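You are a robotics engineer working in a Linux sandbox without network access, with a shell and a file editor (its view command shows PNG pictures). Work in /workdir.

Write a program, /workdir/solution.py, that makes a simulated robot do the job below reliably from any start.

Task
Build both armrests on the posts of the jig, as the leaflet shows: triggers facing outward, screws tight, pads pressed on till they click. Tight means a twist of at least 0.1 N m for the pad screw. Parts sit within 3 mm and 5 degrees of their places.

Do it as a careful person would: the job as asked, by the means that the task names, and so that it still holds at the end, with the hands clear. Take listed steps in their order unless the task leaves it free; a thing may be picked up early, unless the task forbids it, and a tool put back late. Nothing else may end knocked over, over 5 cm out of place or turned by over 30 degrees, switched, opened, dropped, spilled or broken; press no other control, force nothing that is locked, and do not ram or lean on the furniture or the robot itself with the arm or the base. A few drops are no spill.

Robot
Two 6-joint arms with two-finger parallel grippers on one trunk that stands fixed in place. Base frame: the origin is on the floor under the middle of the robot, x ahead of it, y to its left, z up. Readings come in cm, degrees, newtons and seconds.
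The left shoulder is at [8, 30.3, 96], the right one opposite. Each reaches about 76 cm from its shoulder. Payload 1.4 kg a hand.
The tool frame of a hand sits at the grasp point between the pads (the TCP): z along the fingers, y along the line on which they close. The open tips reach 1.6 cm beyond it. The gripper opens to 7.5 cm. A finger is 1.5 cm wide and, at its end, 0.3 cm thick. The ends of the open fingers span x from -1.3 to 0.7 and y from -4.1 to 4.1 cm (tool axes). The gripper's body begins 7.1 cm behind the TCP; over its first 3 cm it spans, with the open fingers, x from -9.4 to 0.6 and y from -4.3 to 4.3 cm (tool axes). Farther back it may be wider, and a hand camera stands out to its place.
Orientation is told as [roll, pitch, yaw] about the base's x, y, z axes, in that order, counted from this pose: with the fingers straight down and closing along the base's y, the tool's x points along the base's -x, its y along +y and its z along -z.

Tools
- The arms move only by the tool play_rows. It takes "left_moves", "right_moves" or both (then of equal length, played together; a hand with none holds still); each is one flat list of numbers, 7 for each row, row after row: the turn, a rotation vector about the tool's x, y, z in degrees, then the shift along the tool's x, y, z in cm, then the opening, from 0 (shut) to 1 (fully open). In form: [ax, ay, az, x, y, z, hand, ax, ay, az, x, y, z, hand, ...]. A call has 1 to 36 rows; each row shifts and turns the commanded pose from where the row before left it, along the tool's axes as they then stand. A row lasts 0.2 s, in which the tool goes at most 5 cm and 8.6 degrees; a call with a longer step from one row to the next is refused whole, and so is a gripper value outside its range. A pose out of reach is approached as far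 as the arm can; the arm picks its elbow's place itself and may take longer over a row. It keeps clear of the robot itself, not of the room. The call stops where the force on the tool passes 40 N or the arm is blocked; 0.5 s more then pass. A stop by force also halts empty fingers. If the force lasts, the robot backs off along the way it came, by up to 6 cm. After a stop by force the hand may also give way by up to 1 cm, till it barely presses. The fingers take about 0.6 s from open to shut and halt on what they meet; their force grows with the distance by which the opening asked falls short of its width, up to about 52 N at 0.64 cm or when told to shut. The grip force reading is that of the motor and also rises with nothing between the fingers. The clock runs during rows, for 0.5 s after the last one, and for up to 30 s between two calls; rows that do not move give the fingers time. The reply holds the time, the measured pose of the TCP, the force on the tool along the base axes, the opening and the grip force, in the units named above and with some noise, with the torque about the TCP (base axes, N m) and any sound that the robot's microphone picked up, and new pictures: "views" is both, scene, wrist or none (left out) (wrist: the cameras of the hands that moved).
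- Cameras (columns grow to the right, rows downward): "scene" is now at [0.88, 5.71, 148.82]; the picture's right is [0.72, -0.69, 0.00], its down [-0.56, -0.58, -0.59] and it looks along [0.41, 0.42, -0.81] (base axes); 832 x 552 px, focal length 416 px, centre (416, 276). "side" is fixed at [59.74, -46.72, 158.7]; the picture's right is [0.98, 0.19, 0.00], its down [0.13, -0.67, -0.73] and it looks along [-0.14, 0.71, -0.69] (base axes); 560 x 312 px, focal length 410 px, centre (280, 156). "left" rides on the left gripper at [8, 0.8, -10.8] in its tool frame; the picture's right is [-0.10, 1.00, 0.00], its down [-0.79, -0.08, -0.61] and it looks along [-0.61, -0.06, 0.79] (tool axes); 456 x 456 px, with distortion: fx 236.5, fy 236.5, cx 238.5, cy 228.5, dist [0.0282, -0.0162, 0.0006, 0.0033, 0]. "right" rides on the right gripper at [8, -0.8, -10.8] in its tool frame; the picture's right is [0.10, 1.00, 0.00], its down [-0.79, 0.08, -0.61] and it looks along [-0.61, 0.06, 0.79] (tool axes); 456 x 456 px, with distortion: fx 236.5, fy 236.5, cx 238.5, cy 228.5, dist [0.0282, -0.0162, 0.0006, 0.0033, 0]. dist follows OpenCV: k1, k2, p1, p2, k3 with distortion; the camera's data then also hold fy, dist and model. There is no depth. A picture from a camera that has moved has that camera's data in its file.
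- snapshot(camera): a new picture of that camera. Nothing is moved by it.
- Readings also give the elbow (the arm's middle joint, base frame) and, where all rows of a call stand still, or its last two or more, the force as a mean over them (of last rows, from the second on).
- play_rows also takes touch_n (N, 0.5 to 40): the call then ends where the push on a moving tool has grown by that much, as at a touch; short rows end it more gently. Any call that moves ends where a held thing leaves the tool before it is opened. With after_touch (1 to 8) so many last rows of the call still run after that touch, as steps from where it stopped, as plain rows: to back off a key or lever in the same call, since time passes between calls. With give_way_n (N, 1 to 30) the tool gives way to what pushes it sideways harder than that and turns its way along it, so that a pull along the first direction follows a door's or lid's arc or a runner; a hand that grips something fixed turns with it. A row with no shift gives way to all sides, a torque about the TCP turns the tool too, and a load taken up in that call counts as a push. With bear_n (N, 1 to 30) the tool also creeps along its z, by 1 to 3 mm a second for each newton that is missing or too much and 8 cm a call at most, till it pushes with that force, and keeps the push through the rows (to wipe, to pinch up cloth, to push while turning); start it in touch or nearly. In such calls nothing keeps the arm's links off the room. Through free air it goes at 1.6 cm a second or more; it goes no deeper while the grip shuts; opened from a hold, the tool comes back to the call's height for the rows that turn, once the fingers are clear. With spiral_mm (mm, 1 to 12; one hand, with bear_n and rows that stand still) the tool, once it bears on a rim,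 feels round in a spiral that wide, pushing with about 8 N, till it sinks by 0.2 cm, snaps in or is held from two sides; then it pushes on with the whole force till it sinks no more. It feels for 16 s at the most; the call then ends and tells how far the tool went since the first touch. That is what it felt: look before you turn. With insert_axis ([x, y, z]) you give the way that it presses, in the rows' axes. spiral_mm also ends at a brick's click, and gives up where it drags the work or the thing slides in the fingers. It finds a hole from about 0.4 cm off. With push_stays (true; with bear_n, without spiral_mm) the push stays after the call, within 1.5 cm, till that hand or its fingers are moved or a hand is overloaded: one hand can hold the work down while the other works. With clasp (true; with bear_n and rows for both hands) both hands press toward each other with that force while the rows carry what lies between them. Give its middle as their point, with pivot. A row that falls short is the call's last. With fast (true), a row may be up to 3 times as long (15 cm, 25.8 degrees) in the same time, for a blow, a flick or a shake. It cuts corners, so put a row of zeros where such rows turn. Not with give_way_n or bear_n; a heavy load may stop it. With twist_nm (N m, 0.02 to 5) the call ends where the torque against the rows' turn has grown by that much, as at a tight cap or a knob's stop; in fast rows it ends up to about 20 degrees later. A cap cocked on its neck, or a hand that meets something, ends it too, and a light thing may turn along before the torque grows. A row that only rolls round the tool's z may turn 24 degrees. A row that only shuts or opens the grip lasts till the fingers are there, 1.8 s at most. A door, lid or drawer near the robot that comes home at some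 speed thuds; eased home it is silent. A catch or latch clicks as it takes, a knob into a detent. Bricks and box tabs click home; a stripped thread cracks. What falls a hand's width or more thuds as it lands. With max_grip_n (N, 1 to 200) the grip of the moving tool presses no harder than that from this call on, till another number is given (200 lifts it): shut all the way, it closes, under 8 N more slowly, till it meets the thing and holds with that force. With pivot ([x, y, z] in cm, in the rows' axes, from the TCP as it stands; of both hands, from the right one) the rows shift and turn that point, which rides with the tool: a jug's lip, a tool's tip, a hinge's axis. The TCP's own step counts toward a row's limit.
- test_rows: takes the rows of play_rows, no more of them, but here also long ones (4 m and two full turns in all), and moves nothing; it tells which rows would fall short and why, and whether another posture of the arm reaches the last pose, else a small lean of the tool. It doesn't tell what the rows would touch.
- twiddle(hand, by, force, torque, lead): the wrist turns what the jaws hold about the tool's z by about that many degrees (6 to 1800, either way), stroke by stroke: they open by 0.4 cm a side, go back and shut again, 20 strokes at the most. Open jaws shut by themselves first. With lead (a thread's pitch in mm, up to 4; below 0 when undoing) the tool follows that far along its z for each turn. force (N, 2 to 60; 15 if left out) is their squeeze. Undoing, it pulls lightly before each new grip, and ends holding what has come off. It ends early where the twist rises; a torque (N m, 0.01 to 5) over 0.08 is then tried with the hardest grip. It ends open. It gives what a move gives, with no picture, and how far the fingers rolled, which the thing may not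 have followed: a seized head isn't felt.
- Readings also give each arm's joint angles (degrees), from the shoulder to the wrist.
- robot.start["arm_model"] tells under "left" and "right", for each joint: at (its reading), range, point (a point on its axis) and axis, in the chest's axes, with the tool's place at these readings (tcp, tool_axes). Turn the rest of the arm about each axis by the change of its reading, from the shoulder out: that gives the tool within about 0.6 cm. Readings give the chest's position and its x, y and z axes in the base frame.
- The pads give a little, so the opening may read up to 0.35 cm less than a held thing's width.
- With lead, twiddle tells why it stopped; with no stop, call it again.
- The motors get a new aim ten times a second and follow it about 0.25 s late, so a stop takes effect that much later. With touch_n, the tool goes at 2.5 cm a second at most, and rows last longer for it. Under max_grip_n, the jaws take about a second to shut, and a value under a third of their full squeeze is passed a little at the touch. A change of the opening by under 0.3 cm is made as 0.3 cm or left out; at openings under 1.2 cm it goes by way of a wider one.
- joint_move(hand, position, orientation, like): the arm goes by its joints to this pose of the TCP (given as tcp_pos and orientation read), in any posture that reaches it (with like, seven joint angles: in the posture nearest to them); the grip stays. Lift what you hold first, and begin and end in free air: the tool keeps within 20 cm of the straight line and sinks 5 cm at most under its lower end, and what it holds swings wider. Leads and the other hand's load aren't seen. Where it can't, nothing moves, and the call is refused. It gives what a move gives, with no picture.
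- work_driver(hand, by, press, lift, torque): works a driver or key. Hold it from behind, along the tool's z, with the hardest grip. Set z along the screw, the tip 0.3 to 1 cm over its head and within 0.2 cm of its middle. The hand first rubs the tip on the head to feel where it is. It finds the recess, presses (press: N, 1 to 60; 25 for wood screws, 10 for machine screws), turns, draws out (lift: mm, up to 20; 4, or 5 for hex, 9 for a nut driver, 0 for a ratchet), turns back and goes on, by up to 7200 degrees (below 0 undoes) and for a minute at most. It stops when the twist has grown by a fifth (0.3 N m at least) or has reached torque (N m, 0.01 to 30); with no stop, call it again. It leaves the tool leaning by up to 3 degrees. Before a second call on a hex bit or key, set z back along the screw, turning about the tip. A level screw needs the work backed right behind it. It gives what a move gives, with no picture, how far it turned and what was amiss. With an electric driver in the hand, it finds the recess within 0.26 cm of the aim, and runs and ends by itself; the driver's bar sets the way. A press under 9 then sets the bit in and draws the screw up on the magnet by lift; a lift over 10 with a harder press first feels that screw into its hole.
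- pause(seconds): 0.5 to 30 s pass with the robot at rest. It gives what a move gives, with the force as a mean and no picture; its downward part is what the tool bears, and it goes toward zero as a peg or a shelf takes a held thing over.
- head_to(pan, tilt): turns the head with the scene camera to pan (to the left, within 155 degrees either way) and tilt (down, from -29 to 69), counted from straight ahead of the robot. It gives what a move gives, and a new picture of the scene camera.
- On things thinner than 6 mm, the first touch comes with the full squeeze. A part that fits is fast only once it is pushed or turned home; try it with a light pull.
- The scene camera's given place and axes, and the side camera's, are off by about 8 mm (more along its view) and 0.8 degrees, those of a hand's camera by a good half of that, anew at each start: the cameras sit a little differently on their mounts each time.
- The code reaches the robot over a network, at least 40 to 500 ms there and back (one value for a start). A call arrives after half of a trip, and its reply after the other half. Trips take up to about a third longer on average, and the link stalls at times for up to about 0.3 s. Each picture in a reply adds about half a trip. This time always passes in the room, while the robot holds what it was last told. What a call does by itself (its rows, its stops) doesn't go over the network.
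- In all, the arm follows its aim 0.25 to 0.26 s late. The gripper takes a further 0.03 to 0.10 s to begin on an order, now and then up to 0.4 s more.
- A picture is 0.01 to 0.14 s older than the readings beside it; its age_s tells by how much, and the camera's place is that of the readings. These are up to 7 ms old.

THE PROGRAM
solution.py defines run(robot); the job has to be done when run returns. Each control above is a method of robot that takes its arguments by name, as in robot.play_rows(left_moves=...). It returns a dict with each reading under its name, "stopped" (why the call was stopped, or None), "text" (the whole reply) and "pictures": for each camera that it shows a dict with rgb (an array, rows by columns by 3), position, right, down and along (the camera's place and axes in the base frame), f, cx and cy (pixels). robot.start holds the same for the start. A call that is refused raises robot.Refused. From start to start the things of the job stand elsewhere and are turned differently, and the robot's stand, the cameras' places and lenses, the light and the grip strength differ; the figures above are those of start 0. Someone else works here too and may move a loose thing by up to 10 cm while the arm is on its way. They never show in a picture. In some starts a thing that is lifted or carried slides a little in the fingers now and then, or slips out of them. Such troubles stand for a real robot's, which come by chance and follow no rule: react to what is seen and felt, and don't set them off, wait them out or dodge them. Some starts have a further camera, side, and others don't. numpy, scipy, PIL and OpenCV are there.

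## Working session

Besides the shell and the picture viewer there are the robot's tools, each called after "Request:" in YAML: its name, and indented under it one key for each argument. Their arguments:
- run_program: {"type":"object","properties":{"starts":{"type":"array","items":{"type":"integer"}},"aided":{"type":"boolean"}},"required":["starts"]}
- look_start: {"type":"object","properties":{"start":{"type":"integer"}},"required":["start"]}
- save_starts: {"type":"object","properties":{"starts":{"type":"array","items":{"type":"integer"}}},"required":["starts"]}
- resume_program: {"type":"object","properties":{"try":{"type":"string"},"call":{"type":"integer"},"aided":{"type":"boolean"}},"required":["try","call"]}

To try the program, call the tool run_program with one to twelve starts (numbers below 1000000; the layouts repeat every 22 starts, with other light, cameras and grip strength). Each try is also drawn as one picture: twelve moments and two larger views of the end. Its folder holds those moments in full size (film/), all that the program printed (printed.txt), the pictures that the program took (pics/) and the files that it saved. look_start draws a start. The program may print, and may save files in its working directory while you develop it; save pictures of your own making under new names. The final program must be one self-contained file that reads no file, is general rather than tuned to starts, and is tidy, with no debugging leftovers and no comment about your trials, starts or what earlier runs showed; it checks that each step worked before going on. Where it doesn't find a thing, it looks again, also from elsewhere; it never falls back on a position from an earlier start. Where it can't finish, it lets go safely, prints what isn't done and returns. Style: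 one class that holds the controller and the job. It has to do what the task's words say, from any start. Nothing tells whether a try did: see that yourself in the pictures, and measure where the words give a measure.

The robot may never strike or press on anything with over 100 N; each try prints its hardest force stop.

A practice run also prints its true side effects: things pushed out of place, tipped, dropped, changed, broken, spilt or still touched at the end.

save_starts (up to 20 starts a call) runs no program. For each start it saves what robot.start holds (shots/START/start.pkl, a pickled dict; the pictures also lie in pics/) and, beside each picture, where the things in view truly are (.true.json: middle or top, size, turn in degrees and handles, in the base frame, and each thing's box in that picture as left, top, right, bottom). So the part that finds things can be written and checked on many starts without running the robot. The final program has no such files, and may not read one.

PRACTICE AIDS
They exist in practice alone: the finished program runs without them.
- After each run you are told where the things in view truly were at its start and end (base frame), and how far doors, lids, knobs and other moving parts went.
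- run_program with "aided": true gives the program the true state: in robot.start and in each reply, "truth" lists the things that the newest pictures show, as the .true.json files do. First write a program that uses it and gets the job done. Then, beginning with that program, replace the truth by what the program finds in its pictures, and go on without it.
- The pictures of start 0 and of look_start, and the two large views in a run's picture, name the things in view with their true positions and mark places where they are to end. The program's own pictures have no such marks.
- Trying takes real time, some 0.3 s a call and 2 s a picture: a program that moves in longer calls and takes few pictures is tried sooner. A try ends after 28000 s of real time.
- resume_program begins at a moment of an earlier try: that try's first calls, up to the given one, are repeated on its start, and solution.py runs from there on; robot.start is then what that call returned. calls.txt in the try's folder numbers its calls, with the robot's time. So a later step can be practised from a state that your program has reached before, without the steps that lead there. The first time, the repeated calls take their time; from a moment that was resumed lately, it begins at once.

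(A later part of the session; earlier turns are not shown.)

View /workdir/v/a.png

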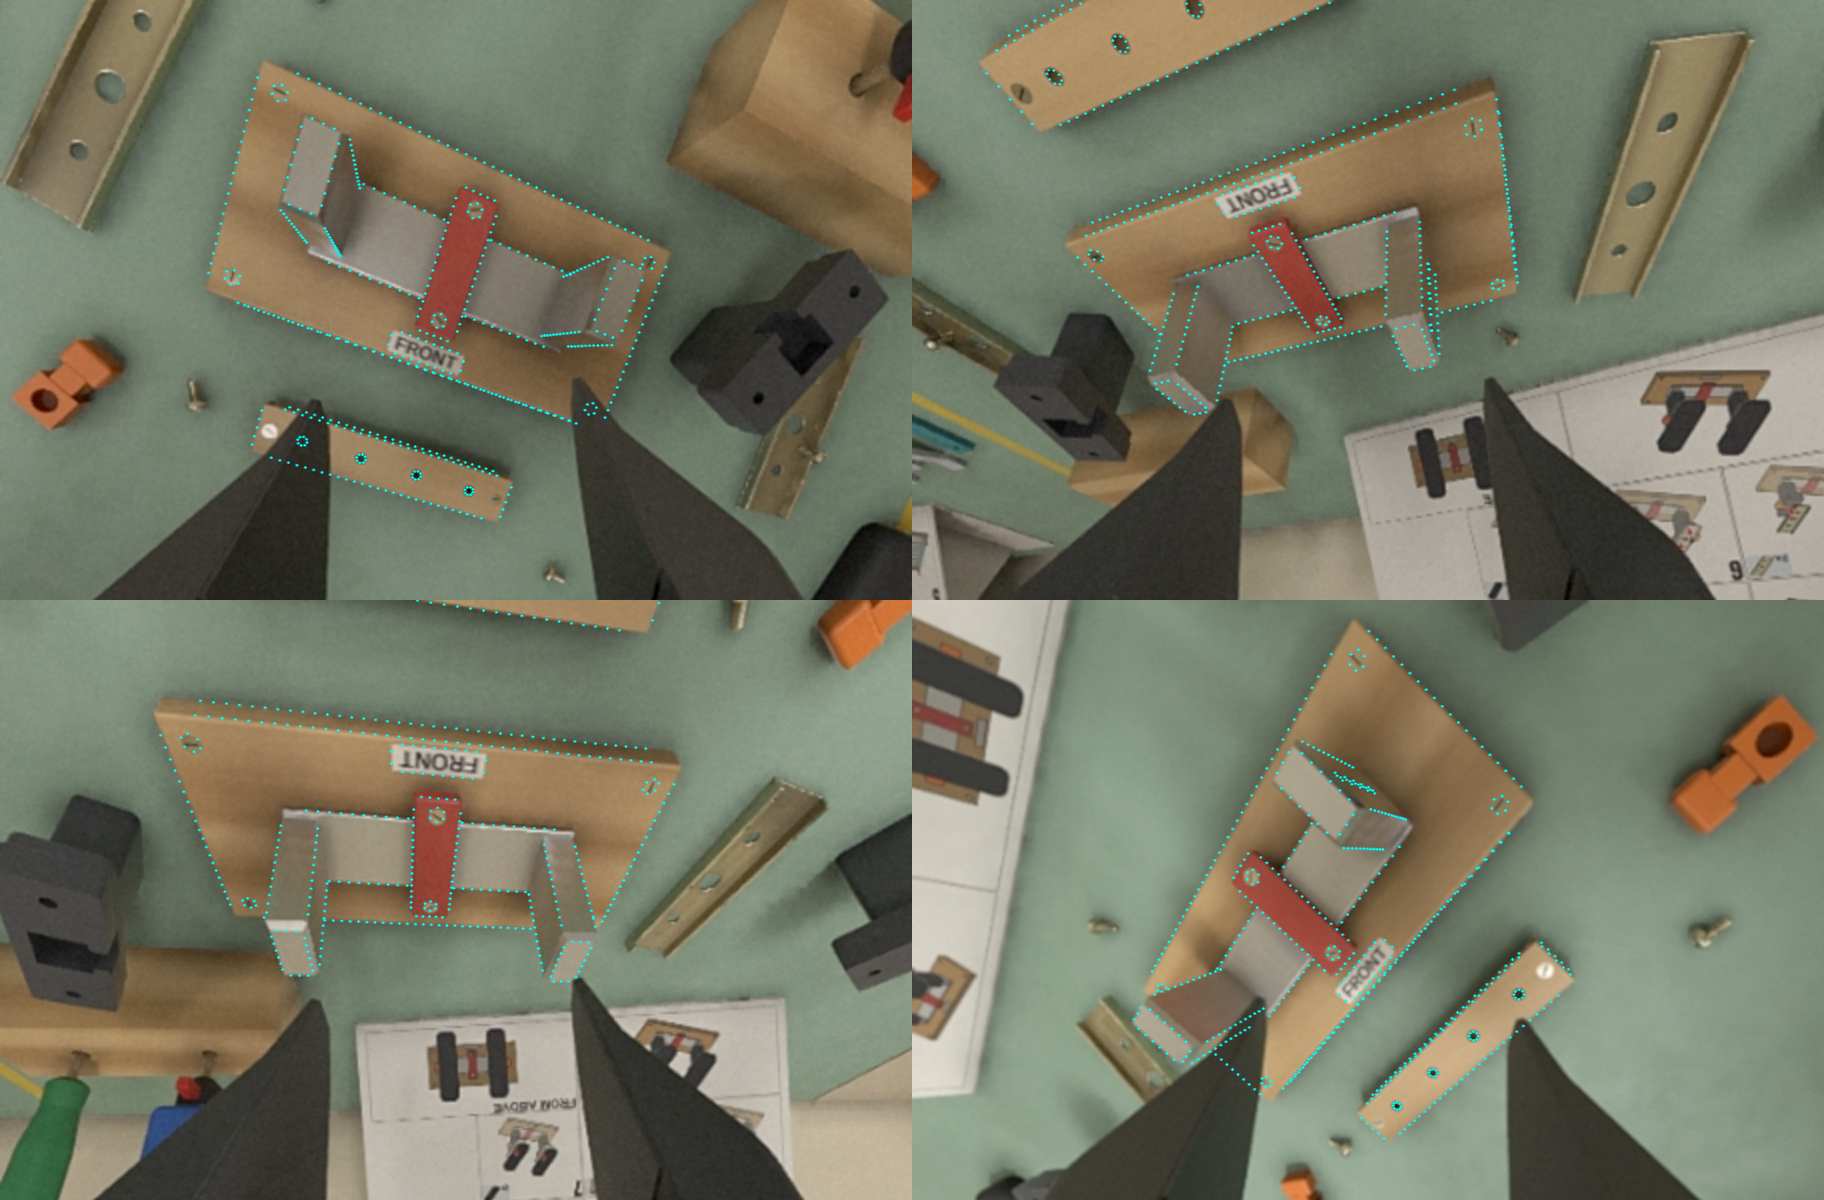

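```bash
cd /workdir; cat > err1.py <<'E'
from trk0 import *
from scipy.optimize import least_squares
g,V=pickle.load(open('ba1.pkl','rb'));L=loadlog('006_start14')
V=[v for v in V if v['e']<.28]
def axes(h,q):
    s=SIDE[h];p,R,Lk=fk(h,q,True);R1=rz(-s*q[0]);R4=R1@ry(q[1]+q[2]+q[3])
    A=[np.array([0,0,-s]),R1[:,1],R1[:,1],R1[:,1],-s*R4[:,0],-s*R[:,2]];O=[np.array([6,30*s,96]),Lk[0],Lk[1],Lk[2],Lk[3],Lk[3]]
    return np.array(A),np.array(O),p,R,Lk
def grav(h,q):
    A,O,p,R,Lk=axes(h,q)
    ms=[(1.2,(Lk[0]+Lk[1])/2,1),(1.0,(Lk[1]+Lk[2])/2,2),(.4,Lk[3],3),(.9,Lk[3]+R@[1,0,5],5)]
    return np.array([sum(A[j]@np.cross((c-O[j])/100,[0,0,-9.81*m]) for m,c,k in ms if k>=j) for j in range(6)])
for v in V:
    d=L[v['i']][2];h=v['h'];v['p']=np.array(d[h+'_tcp_pos']);v['R']=rpy2R(d[h+'_orientation']);v['q']=ik(h,v['p'],v['R'])
    v['qc']=ik(h,*L[v['i']][3][h]);v['tau']=grav(h,v['q'])
    v['mp']=v['R'].T@(v['c0'].p+[54.1,1.1,74]-v['p']);v['mR']=v['R'].T@v['c0'].R
if __name__=='__main__':
  for v in V:
    Rt=v['c'].R@v['mR'].T;pt=v['c'].p+[54.1,1.1,74]-Rt@v['mp']
    qt=ik(v['h'],pt,Rt)
    print(v['h'][0],'q',v['q'].round(0),'dp',pt-v['p'],'dR',Rot.from_matrix(Rt@v['R'].T).as_rotvec(degrees=True).round(1),'dRt',Rot.from_matrix(v['R'].T@Rt).as_rotvec(degrees=True).round(1),'dq',None if qt is None else (qt-v['q']).round(1))
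  print(V[0]['mp'],V[1]['mp'],V[0]['mR'])
E
python3 err1.py | sed 's/  */ /g'
```

```text
l q [ 44. 34. 83. 44. 108. -112.] dp [-1.7 -1.8 -0.45] dR [-0.2 -0.4 -0.1] dRt [-0.4 0.3 -0. ] dq [ 3.3 0.4 0.5 -0.3 1.2 3.1]
l q [ 26. 21. 102. 33. 77. -102.] dp [-1.48 -1.84 0.19] dR [-0.1 -0.6 -0.1] dRt [-0.5 0.3 0.3] dq [ 3.5 -1.6 2.2 -1.8 1.6 3.1]
l q [ 36. 32. 82. 42. 98. -102.] dp [-1.47 -1.79 -0.13] dR [-0.3 -0.5 -0.1] dRt [-0.6 0.1 0.1] dq [ 3. -0.6 1.4 -1.1 1.2 2.7]
l q [ 16. 35. 74. 50. 59. -96.] dp [-1.14 -1.54 0.43] dR [-0.1 -0.7 0.1] dRt [-0.6 0.1 0.3] dq [ 2.4 -2.7 3.7 -3. 1. 2.6]
l q [ 41. 54. 48. 73. 102. -95.] dp [-1.33 -1.89 -0.49] dR [-0.3 -0.6 0. ] dRt [-0.6 0.2 -0.1] dq [ 2.7 0.5 0.3 -0.8 0.4 2.8]
l q [ 47. 45. 64. 58. 117. -93.] dp [-1.36 -1.87 -0.63] dR [-0. -0.4 -0.1] dRt [-0.3 0.2 0. ] dq [ 2.8 1.7 -1.5 0.8 0.8 2.8]
l q [ 32. 29. 89. 35. 88. -83.] dp [-1.24 -1.81 0.11] dR [-0.1 -0.6 -0.3] dRt [-0.6 0. 0.4] dq [ 3. -0.6 0.9 -0.9 1.5 2.3]
l q [ 45. 29. 93. 31. 109. -82.] dp [-1.26 -1.71 -0.04] dR [-0.1 -0.6 -0.3] dRt [-0.6 0.1 0.2] dq [ 2.9 0.6 -0.5 0.2 1.5 2.3]
l q [ 36. 45. 50. 70. 97. -35.] dp [-0.64 -1.23 -0.1 ] dR [ 0.1 -1. -0.2] dRt [-1. -0.3 0.2] dq [ 1.9 -0.3 0.9 -1.2 1.1 1.5]
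l q [ 28. 42. 60. 57. 83. -31.] dp [-0.66 -0.89 -0.04] dR [ 0.4 -1. 0.1] dRt [-1. -0.2 0.3] dq [ 1.6 -1.3 2.5 -2. 1.4 1.3]
l q [ 29. 43. 57. 57. 84. -10.] dp [-0.58 -0.34 -0.14] dR [ 0.3 -1. 0.3] dRt [-1. -0.5 0.1] dq [ 1. -2. 3.8 -2.6 1.3 0.9]
l q [ 53. 63. 27. 78. 128. 5.] dp [-0.74 -0.72 0.04] dR [ 0.6 -1.1 0. ] dRt [-1.1 -0.4 0.1] dq [ 1.5 1.6 -2.8 2. 1.5 1.5]
l q [26. 33. 74. 50. 92. 13.] dp [-0.96 -0.02 -0.23] dR [ 0.4 -0.9 -0. ] dRt [-0.5 -0.8 0.3] dq [ 0.9 -2.7 4.9 -2.8 1.1 0.5]
l q [ 5. 38. 76. 45. 57. 14.] dp [-1.09 -0.04 -0.6 ] dR [ 0.7 -0.6 0.3] dRt [-0.6 -0.7 0.3] dq [ 0.4 -3. 6.1 -3.9 1. 0.5]
l q [10. 42. 67. 51. 58. 39.] dp [-1.36 0.25 -0.9 ] dR [ 0.6 -0.6 0.4] dRt [-0.3 -0.8 0.2] dq [ 0.2 -3.9 8.3 -5.1 0.8 0.3]
l q [ 37. 46. 54. 60. 106. 45.] dp [-1.26 0.2 -0.24] dR [ 0.7 -0.7 0.3] dRt [-0.6 -0.9 0. ] dq [ 1.1 -3.6 6.9 -3.1 1.4 1. ]
l q [ 37. 53. 40. 73. 109. 47.] dp [-1.4 0.04 -0.14] dR [ 0.7 -0.7 0.1] dRt [-0.5 -0.8 0.1] dq [ 1.3 -4.9 9.3 -4.2 1.3 1.1]
l q [ 31. 38. 69. 56. 103. 67.] dp [-1.84 0.1 -0.38] dR [ 0.8 -0.4 -0. ] dRt [-0.4 -0.8 0.3] dq [ 1.5 -3.8 6.9 -2.7 1.3 1.2]
l q [27. 47. 56. 60. 93. 87.] dp [-2.19 -0. -0.6 ] dR [ 0.8 -0.2 -0.1] dRt [-0.2 -0.7 0.3] dq [ 1.5 -5.4 10.5 -4.9 1.2 1.1]
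l q [15. 52. 52. 69. 72. 92.] dp [-2.36 -0.16 -0.56] dR [ 0.7 -0.2 -0.1] dRt [ 0. -0.7 0.2] dq [ 1.1 -6.8 13.2 -6.8 0.8 1. ]
l q [ 15. 44. 66. 55. 73. 102.] dp [-2.39 -0.06 -0.72] dR [ 0.6 -0. 0.1] dRt [-0. -0.6 0. ] dq [ 1.1 -5.6 10.9 -5.5 0.9 1. ]
l q [ 38. 47. 52. 71. 111. 103.] dp [-2.2 -0.02 -0.47] dR [ 0.8 -0.2 0.3] dRt [-0.2 -0.8 -0. ] dq [ 2. -4.7 9.2 -3.3 1.1 2.3]
l q [ 8. 32. 99. 26. 58. 108.] dp [-2.64 -0.52 -0.83] dR [ 0.5 -0.1 -0.3] dRt [-0.1 -0.4 0.4] dq [ 1.4 -4. 8.3 -4.8 0.9 1. ]
l q [ 8. 37. 80. 51. 56. 109.] dp [-2.7 -0.56 -0.62] dR [ 0.4 -0.2 -0.3] dRt [ 0. -0.4 0.4] dq [ 1.4 -5.5 10.2 -5.4 0.7 1.1]
r q [ 44. 38. 70. 56. 106. -109.] dp [-1.19 -1.49 -1.26] dR [-2. 1.9 0.3] dRt [-2.4 -0.8 -1. ] dq [-0.3 -2.2 5.7 -1. -0. -0.7]
r q [ 46. 45. 64. 59. 107. -107.] dp [-1.13 -1.63 -1.25] dR [-2. 1.8 0.3] dRt [-2.4 -0.6 -1.1] dq [-0.4 -2.3 6.4 -1.6 0.1 -0.7]
r q [ 46. 27. 97. 34. 111. -102.] dp [-1.04 -1.55 -1.34] dR [-2.1 1.9 0.4] dRt [-2.4 -0.6 -1.4] dq [-0.5 -1.2 4.2 -0.5 -0.2 -1. ]
r q [ 32. 21. 96. 36. 89. -93.] dp [-1.45 -1.13 -1.21] dR [-1.7 1.9 0.9] dRt [-2.5 -0.2 -0.9] dq [-0.3 -1.6 3.9 0.2 -0.2 -1.2]
r q [ 50. 56. 50. 71. 120. -88.] dp [-0.94 -1.67 -1.16] dR [-2.1 2. -0. ] dRt [-2.6 -0. -1.4] dq [-0.5 -2.7 7.6 -2.2 -0.1 -0.5]
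r q [ 25. 33. 75. 55. 79. -86.] dp [-1.48 -1.18 -0.98] dR [-0.9 2.1 0.8] dRt [-2.4 -0.1 -0.3] dq [-0.7 -1.9 4.6 -0.1 -0.4 -1.4]
r q [ 44. 38. 74. 51. 106. -80.] dp [-1.14 -1.54 -1.18] dR [-1.8 2.1 0.5] dRt [-2.6 0.2 -1.1] dq [-0.5 -1.9 5.2 -0.8 -0.4 -0.9]
r q [ 47. 51. 52. 61. 110. -69.] dp [-1.02 -1.62 -1.25] dR [-2. 2.1 0.4] dRt [-2.5 0.7 -1.3] dq [-0.5 -2.9 7.5 -2. -0.4 -0.8]
r q [ 36. 54. 39. 74. 93. -24.] dp [-1.36 -1.51 -0.95] dR [-0.8 2.2 0.7] dRt [-1.6 1.7 -0.6] dq [-0.7 -4.9 11. -3.9 -0.9 -1.2]
r q [ 39. 30. 89. 32. 111. -12.] dp [-1.21 -1.57 -1.16] dR [-1.4 2.2 0.9] dRt [-1.2 2. -1.5] dq [-0.8 -1.8 4.8 -0.9 -1.1 -1.4]
r q [20. 54. 41. 68. 69. 2.] dp [-1.59 -1.2 -0.71] dR [-0.1 1.7 0.7] dRt [-0.6 1.7 0.1] dq [-0.9 -4.8 10.4 -3.5 -0.9 -1.5]
r q [33. 47. 50. 63. 91. 9.] dp [-1.45 -1.45 -1.05] dR [-0.6 2.1 0.9] dRt [-0.6 2.2 -0.7] dq [-0.8 -4. 9. -3. -1.2 -1.4]
r q [28. 40. 74. 38. 94. 11.] dp [-1.51 -1.33 -1.16] dR [-0.5 2. 1.2] dRt [-0.6 2.1 -1. ] dq [-0.9 -2.3 5.9 -1.7 -1.4 -1.6]
r q [ 4. 32. 89. 34. 50. 34.] dp [-1.52 -0.84 -0.5 ] dR [0.7 1.2 0.6] dRt [-0.2 1.4 0.5] dq [-1.2 -1.6 3.7 0.2 -1.4 -1.9]
r q [11. 33. 81. 48. 69. 39.] dp [-1.52 -1.21 -0.58] dR [0.5 1.4 0.4] dRt [0.1 1.5 0.3] dq [-1.5 -2.1 4.7 -0.6 -1.3 -1.8]
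r q [28. 25. 89. 39. 93. 52.] dp [-1.55 -1.34 -1.13] dR [-0.3 1.7 1. ] dRt [ 0.7 1.7 -0.7] dq [-1. -2.4 5.6 -1.6 -1.4 -1.6]
r q [ 4. 58. 49. 74. 50. 86.] dp [-1.37 -0.85 -0.34] dR [ 0.7 0.6 -0. ] dRt [0.4 0.8 0.4] dq [-1.1 -3.7 8.1 -3. -0.7 -1.4]
r q [ 36. 43. 63. 59. 111. 87.] dp [-1.49 -1.53 -1.2 ] dR [-0.9 1.7 0.8] dRt [ 1.5 0.5 -1.3] dq [-0.6 -3.5 8.3 -3.3 -0.6 -1.4]
r q [13. 56. 37. 81. 74. 92.] dp [-1.6 -1.1 -0.67] dR [0.3 1.2 0.3] dRt [1.2 0.6 0. ] dq [-1. -5.8 12.4 -5.1 -0.7 -1.4]
r q [14. 41. 72. 49. 75. 93.] dp [-1.4 -1.24 -0.8 ] dR [0.2 1.4 0.4] dRt [1.3 0.6 0.1] dq [-1.3 -2.3 5.5 -1.5 -1. -1.5]
r q [ 16. 54. 42. 78. 80. 111.] dp [-1.48 -1.27 -0.7 ] dR [0.1 1.3 0.2] dRt [1.3 0. 0.1] dq [-1.1 -5. 10.7 -4.2 -0.6 -1.3]
[ 8. 0.81 -10.84] [ 8. 0.81 -10.79] [[-0.1 -0.79 -0.61]
 [ 1. -0.08 -0.06]
 [-0. -0.61 0.79]]
```

```bash
cd /workdir; cat > err2.py <<'E'
from err1 import *
def pred(v,x,use):
    h=v['h'];o=x[3:].reshape(2,-1)[int(h=='right')]
    dq=o[6:12]*use[0]+o[12:18]*v['tau']*use[1]+o[18:24]*np.clip((v['qc']-v['q'])/.4,-1,1)*use[2]+o[24:30]*np.tanh(v['tau']/.1)*use[3]+(o[30:36]*np.sin(np.radians(v['q']))+o[36:42]*np.cos(np.radians(v['q'])))*use[4]
    p,R=fk(h,v['q']+dq)
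    pc=p+R@(v['mp']+o[:3]);Rc=R@v['mR']@Rot.from_rotvec(o[3:6],degrees=True).as_matrix()
    Rj=rz(x[2]);pj=np.array([54.1+x[0],1.1+x[1],74])
    pt=pj+Rj@v['c'].p;Rt=Rj@v['c'].R
    a=Rt.T@(pj+[0,0,2]-pt)
    return np.r_[(pt+Rt@a)-(pc+Rc@a),Rot.from_matrix(Rt@Rc.T).as_rotvec(degrees=True)]
for use in([0,0,0,0,0],[1,0,0,0,0],[1,1,0,0,0],[1,1,1,0,0],[1,1,1,1,0],[1,1,1,1,1]):
    pr=np.r_[[5,5,5],np.tile(np.r_[[.6]*3,[.6]*3,[2]*6,[.2,.2,.2,.6,.6,.6],[.5]*6,[.5]*6,[1]*12],2)]
    f=lambda x:np.r_[np.concatenate([pred(v,x,use)/np.r_[.04,.04,.06,.12,.12,.08] for v in V]),x/pr]
    s=least_squares(f,np.zeros(87),loss='soft_l1',max_nfev=12)
    r=np.array([pred(v,s.x,use) for v in V]);print(use,'rms',r.std(0),'jig',s.x[:3])
    for o in s.x[3:].reshape(2,-1):
        print('   mount',o[:6],*[n+str(o[6+6*k:12+6*k]) for k,n in enumerate(['off','sag','dir','bl','sin']) if use[k]],o[36:] if use[4] else '')
E
time python3 err2.py | sed 's/  */ /g'
```

```text
[0, 0, 0, 0, 0] rms [0.29 0.51 0.31 0.55 1.01 0.19] jig [ 1.72 0.96 -0.45]
 mount [-0.53 0.93 0.4 -0.31 0.05 0.75] 
 mount [ 0.38 -0.23 0.91 0.4 0.93 0.44] 
[1, 0, 0, 0, 0] rms [0.09 0.09 0.14 0.14 0.09 0.14] jig [ 1.47 0.25 -0.78]
 mount [-0.47 0.76 0.21 -0.25 0.43 0.15] off[ 0.64 0.01 0.51 -0.8 0.3 -0.45] 
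 mount [-0. -0.08 0.46 0.15 0.52 0.3 ] off[-1.25 0.36 0.37 1.19 -0.56 -0.95] 
[1, 1, 0, 0, 0] rms [0.1 0.13 0.19 0.19 0.51 0.15] jig [ 0.87 0.69 -0.34]
 mount [-0.47 0.78 -0.11 -0.34 0.49 0.23] off[ 0.4 -0.06 0.05 -0.08 0. -0.05] sag[ 0. 0. 0.15 -0.07 0.08 0. ] 
 mount [ 0.07 -0.07 -0.01 0.04 0.55 0.1 ] off[-0.32 -0.02 0.08 0.16 -0.21 -0.27] sag[-0. 0.02 0.32 0.01 -0.05 -0. ] 
[1, 1, 1, 0, 0] rms [0.08 0.09 0.19 0.15 0.48 0.12] jig [ 0.96 0.67 -0.37]
 mount [-0.49 0.76 -0.18 -0.33 0.46 0.2 ] off[ 0.37 -0.06 0.04 -0.12 0.01 -0.05] sag[-0. 0.02 0.12 -0.09 0.11 0.01] dir[-0.26 -0.02 -0.02 -0.05 -0.03 -0.09] 
 mount [ 0.07 -0.11 -0. 0.06 0.57 0.13] off[-0.39 -0.02 0.07 0.17 -0.29 -0.27] sag[-0. 0.04 0.28 0.01 -0.05 -0. ] dir[-0.21 -0.03 -0.08 -0.03 0.06 -0.08] 
[1, 1, 1, 1, 0] rms [0.07 0.08 0.19 0.18 0.51 0.13] jig [ 0.85 0.7 -0.34]
 mount [-0.47 0.8 -0.09 -0.28 0.5 0.2 ] off[ 0.38 -0.05 0.05 -0.06 0. -0.03] sag[ 0. -0.01 0.17 -0.06 0.04 0. ] dir[-0.18 -0.02 -0.02 -0.02 0.03 -0.08] bl[-0. -0.05 0.05 -0.06 0.21 0.04] 
 mount [ 0.07 -0.08 -0.02 0.02 0.48 0.1 ] off[-0.28 -0.02 0.06 0.13 -0.25 -0.23] sag[-0. 0.04 0.27 0. -0.03 -0. ] dir[-0.19 -0.02 -0.07 -0.01 0.05 -0.09] bl[-0. -0.02 0.06 0.15 -0.07 -0.02] 
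[1, 1, 1, 1, 1] rms [0.06 0.07 0.15 0.14 0.16 0.11] jig [ 1.48 0.34 -0.72]
 mount [-0.5 0.8 0.15 -0.19 0.35 0.27] off[ 0.3 -0.06 0.08 -0.5 0.24 -0.18] sag[-0. -0.02 0.26 -0.14 -0.07 -0. ] dir[-0.19 -0.02 -0.02 -0.02 0.04 -0.15] bl[-0. -0.05 0.07 -0.44 0.06 -0.03] sin[ 0.31 0.04 -0.07 -0.37 0.22 -0.01] [ 0.21 -0.14 0.12 -0.33 -0.11 0.03]
 mount [-0. -0.19 0.28 0.1 0.74 0.02] off[-0.61 0.08 0.03 0.27 -0.27 -0.49] sag[-0. 0.03 0.1 0.04 -0.08 -0.01] dir[-0.26 -0.08 -0.05 -0.08 -0.02 0.03] bl[-0. 0.07 0.03 0.38 -0.07 -0.13] sin[-0.2 -0.05 -0.05 0.29 -0.25 0.05] [-0.47 0.13 0.06 -0.02 -0.11 -0.08]
real	0m35.385s
user	0m39.827s
sys	0m0.186s
```

```bash
cd /workdir; cat >> trk0.py <<'E'
def gn(f,x,n=6,c=2.,nr=None):
    x=np.array(x,float)
    for it in range(n):
        r=f(x);J=np.stack([(f(x+e*1e-4)-r)/1e-4 for e in np.eye(len(x))],1)
        w=np.ones(len(r)) if it<2 else 1/(1+(r/c)**2)
        if nr is not None:w[nr:]=1
        x-=np.linalg.solve(J.T@(J*w[:,None]),J.T@(w*r))
    return x
E
sed -i "s/    s=least_squares.*/    class s: x=gn(f,np.zeros(87),5,nr=6*len(V))/" err2.py; time python3 err2.py | sed 's/  */ /g'
```

```text
[0, 0, 0, 0, 0] rms [0.28 0.51 0.32 0.57 1. 0.17] jig [ 1.71 0.95 -0.53]
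 mount [-0.54 0.94 0.41 -0.31 0. 0.82] 
 mount [ 0.42 -0.16 0.9 0.31 0.81 0.48] 
[1, 0, 0, 0, 0] rms [0.09 0.09 0.14 0.13 0.09 0.14] jig [ 1.47 0.26 -0.78]
 mount [-0.47 0.76 0.22 -0.25 0.44 0.14] off[ 0.63 -0.02 0.54 -0.8 0.3 -0.47] 
 mount [-0. -0.07 0.46 0.15 0.5 0.33] off[-1.23 0.39 0.35 1.19 -0.54 -0.97] 
[1, 1, 0, 0, 0] rms [0.07 0.1 0.12 0.13 0.07 0.14] jig [ 1.62 0.27 -0.81]
 mount [-0.46 0.75 0.17 -0.31 0.44 0.17] off[ 0.54 0.41 0.42 -0.78 0.28 -0.56] sag[ 0. 0. -0.1 0.4 -0.67 -0.4 ] 
 mount [ 0.02 -0.04 0.44 0.05 0.46 0.3 ] off[-1.3 0.88 -1.45 1.35 -0.57 -1. ] sag[ 0. -0. 0.22 0.48 -0.68 -0.53] 
[1, 1, 1, 0, 0] rms [0.06 0.06 0.12 0.13 0.07 0.11] jig [ 1.65 0.22 -0.82]
 mount [-0.47 0.77 0.07 -0.29 0.44 0.17] off[ 0.57 0.6 -0.2 -0.77 0.29 -0.51] sag[ 0. 0.01 -0.02 0.35 -0.57 -0.22] dir[-0.24 -0.02 0.01 -0. -0.01 -0.01] 
 mount [ 0.02 -0.05 0.35 0.07 0.46 0.31] off[-1.35 1.01 -1.18 1.33 -0.58 -1.06] sag[ 0. -0.02 0.19 0.12 -0.54 -0.68] dir[-0.23 -0.04 -0.03 -0.06 -0.01 0.02] 
[1, 1, 1, 1, 0] rms [0.05 0.05 0.12 0.12 0.06 0.1 ] jig [ 1.62 0.19 -0.85]
 mount [-0.48 0.77 0.09 -0.29 0.44 0.17] off[ 0.61 0.49 -0.14 -0.86 0.31 -0.49] sag[ 0. 0.01 -0.01 0.34 -1.32 -0.02] dir[-0.22 -0.02 0. -0.01 0.01 -0.03] bl[ 0. 0.03 -0.01 0.1 0.2 -0.08] 
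 mount [ 0.02 -0.06 0.32 0.1 0.46 0.32] off[-1.35 0.83 -0.83 1.07 -0.55 -1.01] sag[ 0. -0.01 0.17 -0.29 -0.86 -0.03] dir[-0.22 -0.06 -0.05 -0.08 -0.02 0.01] bl[ 0. 0.05 -0.05 0.29 0.1 -0.27] 
[1, 1, 1, 1, 1] rms [0.04 0.05 0.12 0.12 0.06 0.09] jig [ 1.61 0.21 -0.83]
 mount [-0.48 0.78 0.05 -0.28 0.44 0.17] off[-0.11 0.99 -0.13 -1.25 0.12 -0.5 ] sag[ 0. 0.01 0.05 0.37 -1.15 -0.03] dir[-0.22 -0.02 -0.02 -0.03 -0. 0.03] bl[ 0. 0.06 -0.01 0.12 0.21 -0.18] sin[ 0.31 -0.25 -0.19 0.34 0.22 -0.04] [ 0.67 -0.51 -0.21 0.03 -0.09 -0.03]
 mount [ 0.03 -0.06 0.32 0.14 0.45 0.32] off[-2.2 -0.36 -0.55 1.06 -0.73 -1. ] sag[ 0. 0.1 0.15 0.19 -0.49 -0.04] dir[-0.23 -0.04 -0.06 -0.1 -0.06 0.03] bl[ 0. -0.02 -0.03 0.21 0.2 -0.31] sin[ 0.46 -0.21 -0.1 0.3 0.21 0. ] [ 0.77 0.4 -0.45 -0.55 -0.53 -0.13]
real	0m15.569s
user	0m18.296s
sys	0m0.124s
```

```bash
cd /workdir; cat > e3.py <<'E'
def run(robot):
    D=Dev(robot); rng=np.random.default_rng(1)
    try:
        D.jm('right',[25,-48,99],toolR(-40,0))
        D.jm('left',[25,48,99],toolR(40,0))
        h='left'
        q0=ik(h,[52,8,90],toolR(-25,15))
        D.goq(h,q0,hold=3,views='wrist')
        a=0
        for d in [.25]*8+[-.25]*16+[.25]*10:
            a+=d; D.goq(h,q0+a*np.array([1,1,-1,1,1,1]),hold=0,views='wrist')
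        D.goq(h,ik(h,[36,24,97],toolR(-10,-20)))
        for op in(1,.8,.6,.4,.2,.1,0):
            D.goq(h,ik(h,*D.cmd[h]),op=op,hold=5,views='wrist')
        D.goq(h,ik(h,[25,48,99],toolR(40,0)))
        h='right'
        D.goq(h,ik(h,[30,-8,97],toolR(20,-20)))
        for op in(1,.8,.6,.4,.2,.1,0):
            D.goq(h,ik(h,*D.cmd[h]),op=op,hold=5,views='wrist')
        D.goq(h,ik(h,[25,-48,99],toolR(-40,0)))
        for h,tg,dist,zm,n in(('left',[42.3,20,75],(13,17),77.5,5),('left',[31.6,13.2,75],(12,15),77,4),('left',[43.6,14,74.5],(12,15),77,4),('left',[54.2,31.7,79],(16,20),84.5,8),('left',[57.7,21.4,74.5],(18,22),85,3),('left',[55.8,49.9,75],(22,28),85,3),('right',[70,-14,87],(24,32),88,5)):
            qs=[sample_view(h,tg,rng,dist,zm,el=(35,90) if h=='left' else (5,50)) for i in range(n)]
            qs=sorted([q for q in qs if q is not None],key=lambda q:q[5])
            if h=='right': D.goq('left',ik('left',[25,48,99],toolR(40,0)))
            for q in qs:
                up=lambda q:q+[0,-12,-2,8,0,0]
                D.goq(h,up(q),hold=0)
                D.goq(h,q,hold=2,views='wrist')
                D.goq(h,up(q),hold=0)
    finally: D.save()
E
cat kin.py dev.py e3.py > solution.py
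```

```text
(no output)
```

Request:
run_program:
  starts: [14]
  aided: true

```text
start 14: the program ran to its end; ended at 231 s after 143 calls; force stops 1, the hardest at 40 N; side effects: none; picture: runs/007_start14/film.png
truly, at the start (base frame, cm): arm column middle [54.2, 31.7, 78.2], turned -125.0 degrees; height trigger middle [42.3, 20.0, 74.8], turned -30.0 degrees; trigger spring middle [31.6, 13.2, 74.9], turned 105.0 degrees; pad plate middle [57.7, 21.4, 74.5], turned -102.0 degrees; arm column middle [57.4, -16.2, 78.2], turned 69.0 degrees; height trigger middle [43.8, -16.8, 74.8], turned 89.0 degrees; trigger spring middle [41.7, -26.1, 74.9], turned -49.0 degrees; pad plate middle [54.7, -25.4, 74.5], turned -86.0 degrees; pad screw middle [66.5, 13.4, 74.4], turned -91.0 degrees; pad screw middle [43.6, 14.0, 74.4], turned 78.0 degrees; arm pad middle [55.8, 49.9, 75.4], turned -115.0 degrees; pad screw middle [38.6, -12.0, 74.4], turned -152.0 degrees; arm pad middle [40.0, -36.8, 75.4], turned 82.0 degrees; short gas lift middle [36.6, 76.5, 84.1], turned -90.0 degrees; edge strip middle [54.1, -44.0, 74.4], turned -90.0 degrees; back slat middle [55.6, -49.0, 75.4], turned 0.0 degrees
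truly, at the end (base frame, cm): arm column middle [54.2, 31.7, 78.2], turned -125.0 degrees; height trigger middle [42.3, 20.0, 74.8], turned -30.0 degrees; trigger spring middle [31.6, 13.2, 74.9], turned 105.0 degrees; pad plate middle [57.7, 21.4, 74.5], turned -102.0 degrees; arm column middle [57.4, -16.2, 78.2], turned 69.0 degrees; height trigger middle [43.8, -16.8, 74.8], turned 89.0 degrees; trigger spring middle [41.7, -26.1, 74.9], turned -49.0 degrees; pad plate middle [54.7, -25.4, 74.5], turned -86.0 degrees; arm pad middle [55.8, 49.9, 75.4], turned -115.0 degrees; arm pad middle [40.0, -36.8, 75.4], turned 82.0 degrees; short gas lift middle [36.6, 76.5, 84.1], turned -90.0 degrees; back slat middle [55.6, -49.0, 75.4], turned 0.0 degrees; back slat middle [55.6, -54.0, 75.4], turned 0.0 degrees; edge strip middle [54.1, -44.0, 74.4], turned -90.0 degrees; back slat middle [55.6, -59.0, 75.4], turned 0.0 degrees; cross screwdriver middle [55.5, 75.2, 84.1], turned -90.0 degrees
truly, parts that move: way bar (green end pushed in: it drives in; red: o slides from -5 (shut) to 5 (open) mm: 5 at the start, 5 to 5 on the way, 5 at the end; electric cross screwdriver shaft turns from 0 (shut) to 360 (open) degrees: 0 at the start, 0 to 0 on the way, 0 at the end
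6, 1.0, 1.1] op 7.48 0.1 t 203.5 None
right goq [ 52.58 -11.88 103.46] err [ -1.33 -34.69   3.98] [  3.8  -9.4 -31.8] dq [-42.4 -14.   15.1 -15.9  -9.   -7.4] F [2.5, -0.4, 0.3] op 7.5 0.0 t 208.1 None
right goq [ 53.84 -10.88  93.9 ] err [  0.53 -35.45   5.52] [  3.8 -11.1 -31.8] dq [-41.6 -13.   13.8 -17.9  -7.5  -8.2] F [-1.8, 1.1, 0.0] op 7.5 0.1 t 209.8 None
right goq [ 52.58 -11.88 103.46] err [ -1.25 -34.48   4.35] [  3.1 -10.2 -31.6] dq [-42.  -14.2  15.4 -17.1  -8.4  -8.2] F [2.9, 0.5, -0.4] op 7.5 0.1 t 211.0 None
right goq [ 54.94 -21.11 110.75] err [ -7.68 -34.65   2.85] [  2.9  -9.4 -31.5] dq [-47.3  -6.2   7.3  -8.3 -16.2  -3.9] F [0.0, 1.5, -2.8] op 7.5 0.0 t 213.8 None
right goq [ 59.02 -20.49 101.12] err [ -6.92 -36.51   4.73] [  3.5 -10.  -31.3] dq [-44.5  -6.    3.9  -5.8 -13.9  -3.5] F [-3.7, 1.8, -0.9] op 7.5 0.0 t 215.4 None
right goq [ 54.94 -21.11 110.75] err [ -7.57 -34.86   3.93] [  2.8 -11.  -31.6] dq [-47.6  -6.3   6.2  -8.8 -16.5  -3.5] F [2.9, -1.3, 1.2] op 7.5 0.0 t 216.6 None
right goq [ 52.82 -21.98 106.72] err [ -7.16 -33.46   3.12] [  2.9  -9.8 -31.7] dq [-47.8  -2.2   2.6  -7.7 -17.   -1.9] F [4.3, -3.0, 3.0] op 7.5 0.1 t 217.8 None
right goq [ 55.76 -21.79  97.81] err [ -6.55 -34.56   3.84] [  3.8  -9.7 -31.6] dq [-45.1  -2.2   0.9  -5.8 -14.8  -1.8] F [-3.7, 2.3, -1.0] op 7.5 0.1 t 219.4 None
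right goq [ 52.82 -21.98 106.72] err [ -6.91 -33.65   3.39] [  2.6 -10.7 -31.8] dq [-47.7  -2.1   2.6  -9.  -16.7  -1.6] F [3.2, -3.3, 2.0] op 7.5 0.1 t 220.6 None
right goq [ 53.53 -11.53 107.22] err [ -2.23 -35.24   4.72] [  3.4 -10.8 -31.1] dq [-44.1 -18.5  21.1 -19.6 -10.2 -10. ] F [-1.7, -0.8, -1.3] op 7.5 0.1 t 223.0 None
right goq [56.55 -9.77 96.98] err [ -0.19 -36.96   5.71] [  3.4 -10.4 -31.4] dq [-42.  -16.7  18.6 -18.4  -7.7  -9.3] F [-1.2, -0.2, 0.1] op 7.5 0.1 t 224.6 None
right goq [ 53.53 -11.53 107.22] err [ -1.69 -35.22   4.77] [  3.3 -11.1 -31.7] dq [-43.7 -17.4  19.8 -19.5  -9.4  -9.4] F [2.4, -0.5, 1.0] op 7.5 0.1 t 225.8 None
right goq [ 52.7  -15.12 108.43] err [ -3.81 -34.29   3.72] [  3.1  -9.2 -31.8] dq [-47.7  -5.2   4.7  -7.6 -16.3  -2.4] F [4.4, -2.7, 1.4] op 7.5 0.0 t 227.7 None
right goq [ 55.59 -14.46  99.48] err [ -2.79 -35.75   4.92] [  3.6 -10.1 -31.7] dq [-45.2  -5.1   3.4  -7.3 -14.2  -2.3] F [-1.8, 0.6, 0.2] op 7.5 0.0 t 229.3 None
right goq [ 52.7  -15.12 108.43] err [ -3.6  -34.32   4.16] [  2.7 -10.7 -31.9] dq [-47.5  -5.3   5.1  -9.5 -16.   -2.2] F [2.0, -1.5, 0.8] op 7.5 0.0 t 230.5 None
```

```bash
cd /workdir; R=$(ls -d runs/*start14|tail -1); echo $R; cat > hy.py <<'E'
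from ba1 import *
import sys
g,V=pickle.load(open('ba1.pkl','rb'));M=jig(g)
L=loadlog(sys.argv[1]);P=pics(L,'left')[1:36]
mask=cv2.dilate((np.percentile([p['rgb'].max(2) for i,p in pics(loadlog('006_start14'),'left')],85,axis=0)<80).astype(np.uint8),np.ones((11,11)))>0
h='left';J0=np.array([55.7,1.3,74]);Rj=rz(-.8);q0=None
for i,p in P:
    d=L[i][2];pp=np.array(d[h+'_tcp_pos']);R=rpy2R(d[h+'_orientation']);q=ik(h,pp,R);qc=ik(h,*L[i][3][h])
    c=Cam(p);mp=R.T@(c.p-pp);mR=R.T@c.R;c.p=Rj.T@(c.p-J0);c.R=Rj.T@c.R
    c1,e,n=track(redfix(c,M),feat(c.rgb),mask,M)
    Rt=Rj@c1.R@mR.T;pt=J0+Rj@c1.p-Rt@mp
    if q0 is None:q0=qc;e0=pt-pp;r0=Rt@R.T
    print('cmd %.2f'%(qc-q0)[0],'q',(q-q0)*[1,1,-1,1,1,1],'F',d[h+'_wrist_force'],'true-read',pt-pp-e0,Rot.from_matrix(Rt@R.T@r0.T).as_rotvec(degrees=True),'%.2f'%e)
E
python3 hy.py $(basename $R) | sed 's/  */ /g'
```

```text
runs/007_start14
cmd 0.00 q [ 0.09 -0.96 -1. 0.06 -0.35 -0.2 ] F [-5.3, 3.4, -1.1] true-read [0. 0. 0.] [0. 0. 0.] 0.22
cmd 0.25 q [ 0.2 -0.42 -0.18 0.25 -0.1 -0. ] F [-8.0, 2.6, -1.7] true-read [0.06 0.07 0.03] [-0.03 0. 0.03] 0.24
cmd 0.50 q [ 0.27 -0.32 0.1 0.32 -0.15 0.16] F [-1.5, 1.2, 0.3] true-read [0.07 0.1 0.01] [0.08 0.05 0.16] 0.22
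cmd 0.75 q [0.49 0.16 0.51 0.65 0.22 0.48] F [-9.8, 5.3, -2.1] true-read [-0.03 0.16 0.11] [0.08 0.05 0.17] 0.22
cmd 1.00 q [0.66 0.2 0.59 0.69 0.29 0.74] F [4.0, -1.6, 1.7] true-read [0.11 0.18 0.06] [0.05 0.06 0.16] 0.21
cmd 1.25 q [1.01 0.47 0.87 1.12 0.77 0.69] F [-2.5, 2.3, -0.6] true-read [0.09 0.14 0.04] [0.05 0.02 0.18] 0.22
cmd 1.50 q [1.26 1.25 1.82 1.7 1.07 1.13] F [-7.3, 4.7, -2.4] true-read [0.09 0.1 0.03] [ 0.06 -0.01 0.13] 0.21
cmd 1.75 q [1.36 1.36 2.09 1.87 1.09 1.23] F [-0.7, 0.6, -0.2] true-read [0.07 0.11 0.01] [0.13 0. 0.17] 0.20
cmd 2.00 q [1.65 1.14 1.6 1.81 1.4 1.7 ] F [-5.0, 2.1, -0.9] true-read [0.09 0.12 0.02] [ 0.04 -0.02 0.14] 0.22
cmd 1.75 q [1.63 1.3 1.86 1.72 1.4 1.68] F [-1.9, 0.9, 0.5] true-read [0.07 0.09 0.03] [ 0.07 -0.02 0.17] 0.19
cmd 1.50 q [1.57 1.3 1.85 1.8 1.39 1.62] F [-3.3, 2.5, -1.0] true-read [0.05 0.03 0.02] [ 0.1 -0. 0.13] 0.20
cmd 1.25 q [1.38 1.2 1.55 1.4 1.3 1.63] F [-0.4, -0.6, 1.2] true-read [-0. -0.06 0.01] [ 0.14 -0.01 -0.04] 0.22
cmd 1.00 q [1.37 1.23 1.61 1.43 1.39 1.62] F [-1.0, -0.5, -0.9] true-read [-0.02 -0.09 0.01] [ 0.14 -0.02 -0.07] 0.21
cmd 0.75 q [0.98 1.3 1.22 1.05 0.95 1.05] F [2.7, -1.8, 0.1] true-read [-0.06 -0.12 -0.01] [ 0.24 -0.02 -0.05] 0.21
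cmd 0.50 q [0.83 1.21 1.13 0.85 1.02 0.9 ] F [7.3, -5.1, 2.1] true-read [-0.09 -0.08 -0.05] [ 0.26 0.18 -0.07] 0.22
cmd 0.25 q [0.53 0.97 0.49 0.33 0.65 0.62] F [10.0, -5.6, 2.0] true-read [-0.08 -0.13 0.04] [0.5 0.09 0.12] 0.23
cmd 0.00 q [ 0.37 0.7 -0.04 0.17 0.63 0.56] F [-3.5, 0.1, -1.5] true-read [-0.01 -0.12 -0.02] [ 0.23 0.04 -0.06] 0.22
cmd -0.25 q [ 0.01 0.71 -0.06 0.13 0.19 0.01] F [-4.0, 1.5, -2.8] true-read [-0.07 -0.18 -0.02] [ 0.25 0.02 -0.05] 0.22
cmd -0.50 q [-0.15 0.38 -0.4 -0.27 0.18 -0.05] F [0.2, -0.4, -0.8] true-read [-0.03 -0.09 -0.04] [ 0.11 0.02 -0.09] 0.22
cmd -0.75 q [-0.42 -0.09 -0.94 -0.86 -0.21 -0.41] F [10.6, -4.9, 1.8] true-read [-0. -0.11 -0.15] [ 0.21 0.1 -0.09] 0.23
cmd -1.00 q [-0.82 -0.13 -1.08 -0.86 -0.53 -0.5 ] F [0.9, -1.2, -0.9] true-read [-0.02 -0.09 -0.07] [ 0.16 0.05 -0.05] 0.24
cmd -1.25 q [-0.9 -0.04 -0.78 -0.94 -0.71 -0.77] F [5.5, -2.8, 1.2] true-read [-0.04 -0.11 -0.07] [ 0.17 0.08 -0.05] 0.25
cmd -1.50 q [-1.25 -0.18 -0.88 -0.99 -0.8 -1.11] F [0.9, -1.4, -0.2] true-read [-0.03 -0.14 -0.04] [ 0.2 0.09 -0.03] 0.24
cmd -1.75 q [-1.57 -0.96 -1.74 -1.76 -1.4 -1.42] F [5.8, -3.2, 2.0] true-read [-0.01 -0.1 -0.06] [ 0.23 0.14 -0.01] 0.26
cmd -2.00 q [-1.74 -0.98 -1.85 -1.75 -1.47 -1.67] F [-3.0, -0.3, -1.7] true-read [-0. -0.12 -0.03] [ 0.15 0.1 -0.05] 0.24
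cmd -1.75 q [-1.68 -0.92 -1.68 -1.74 -1.35 -1.62] F [5.2, -2.6, 1.0] true-read [ 0. -0.07 -0.04] [ 0.16 0.12 -0.02] 0.24
cmd -1.50 q [-1.54 -1.06 -1.96 -1.98 -1.34 -1.58] F [7.8, -4.5, 2.6] true-read [ 0.04 0.03 -0.06] [0.13 0.17 0.05] 0.24
cmd -1.25 q [-1.43 -0.84 -0.24 -0.48 -1.34 -1.57] F [2.0, -1.1, 0.9] true-read [ 0.08 0.1 -0.01] [0.11 0.18 0.19] 0.24
cmd -1.00 q [-1.29 -0.87 -0.41 -0.62 -1.3 -1.43] F [4.3, -0.9, 1.2] true-read [0.11 0.11 0. ] [0.1 0.11 0.21] 0.25
cmd -0.75 q [-1. -1. -0.96 -0.96 -0.97 -0.96] F [1.1, 0.9, 0.2] true-read [0.11 0.09 0. ] [0.05 0.12 0.14] 0.24
cmd -0.50 q [-0.75 -0.94 -1.31 -1.17 -0.85 -0.91] F [-2.0, 0.8, -0.6] true-read [ 0.08 0.1 -0.01] [0. 0.06 0.16] 0.23
cmd -0.25 q [-0.55 -0.62 -0.36 -0.24 -0.72 -0.44] F [-9.3, 4.7, -2.9] true-read [ 0.05 0.09 -0.04] [-0.06 0.13 0.16] 0.24
cmd 0.00 q [-0.34 -0.83 -0.63 -0.4 -0.71 -0.42] F [0.8, 1.2, 0.0] true-read [ 0.07 0.11 -0.02] [-0.01 0.03 0.15] 0.22
cmd 0.25 q [ 0.05 -0.19 0.43 0.42 -0.18 0.05] F [4.6, -2.4, 0.9] true-read [ 0.06 0.15 -0.04] [-0.08 0.18 0.17] 0.24
cmd 0.50 q [ 0.29 -0.08 -0.07 0.11 -0.03 0.28] F [-2.9, 2.6, -0.8] true-read [ 0.1 0.15 -0.01] [-0.09 0.06 -0.03] 0.22
```

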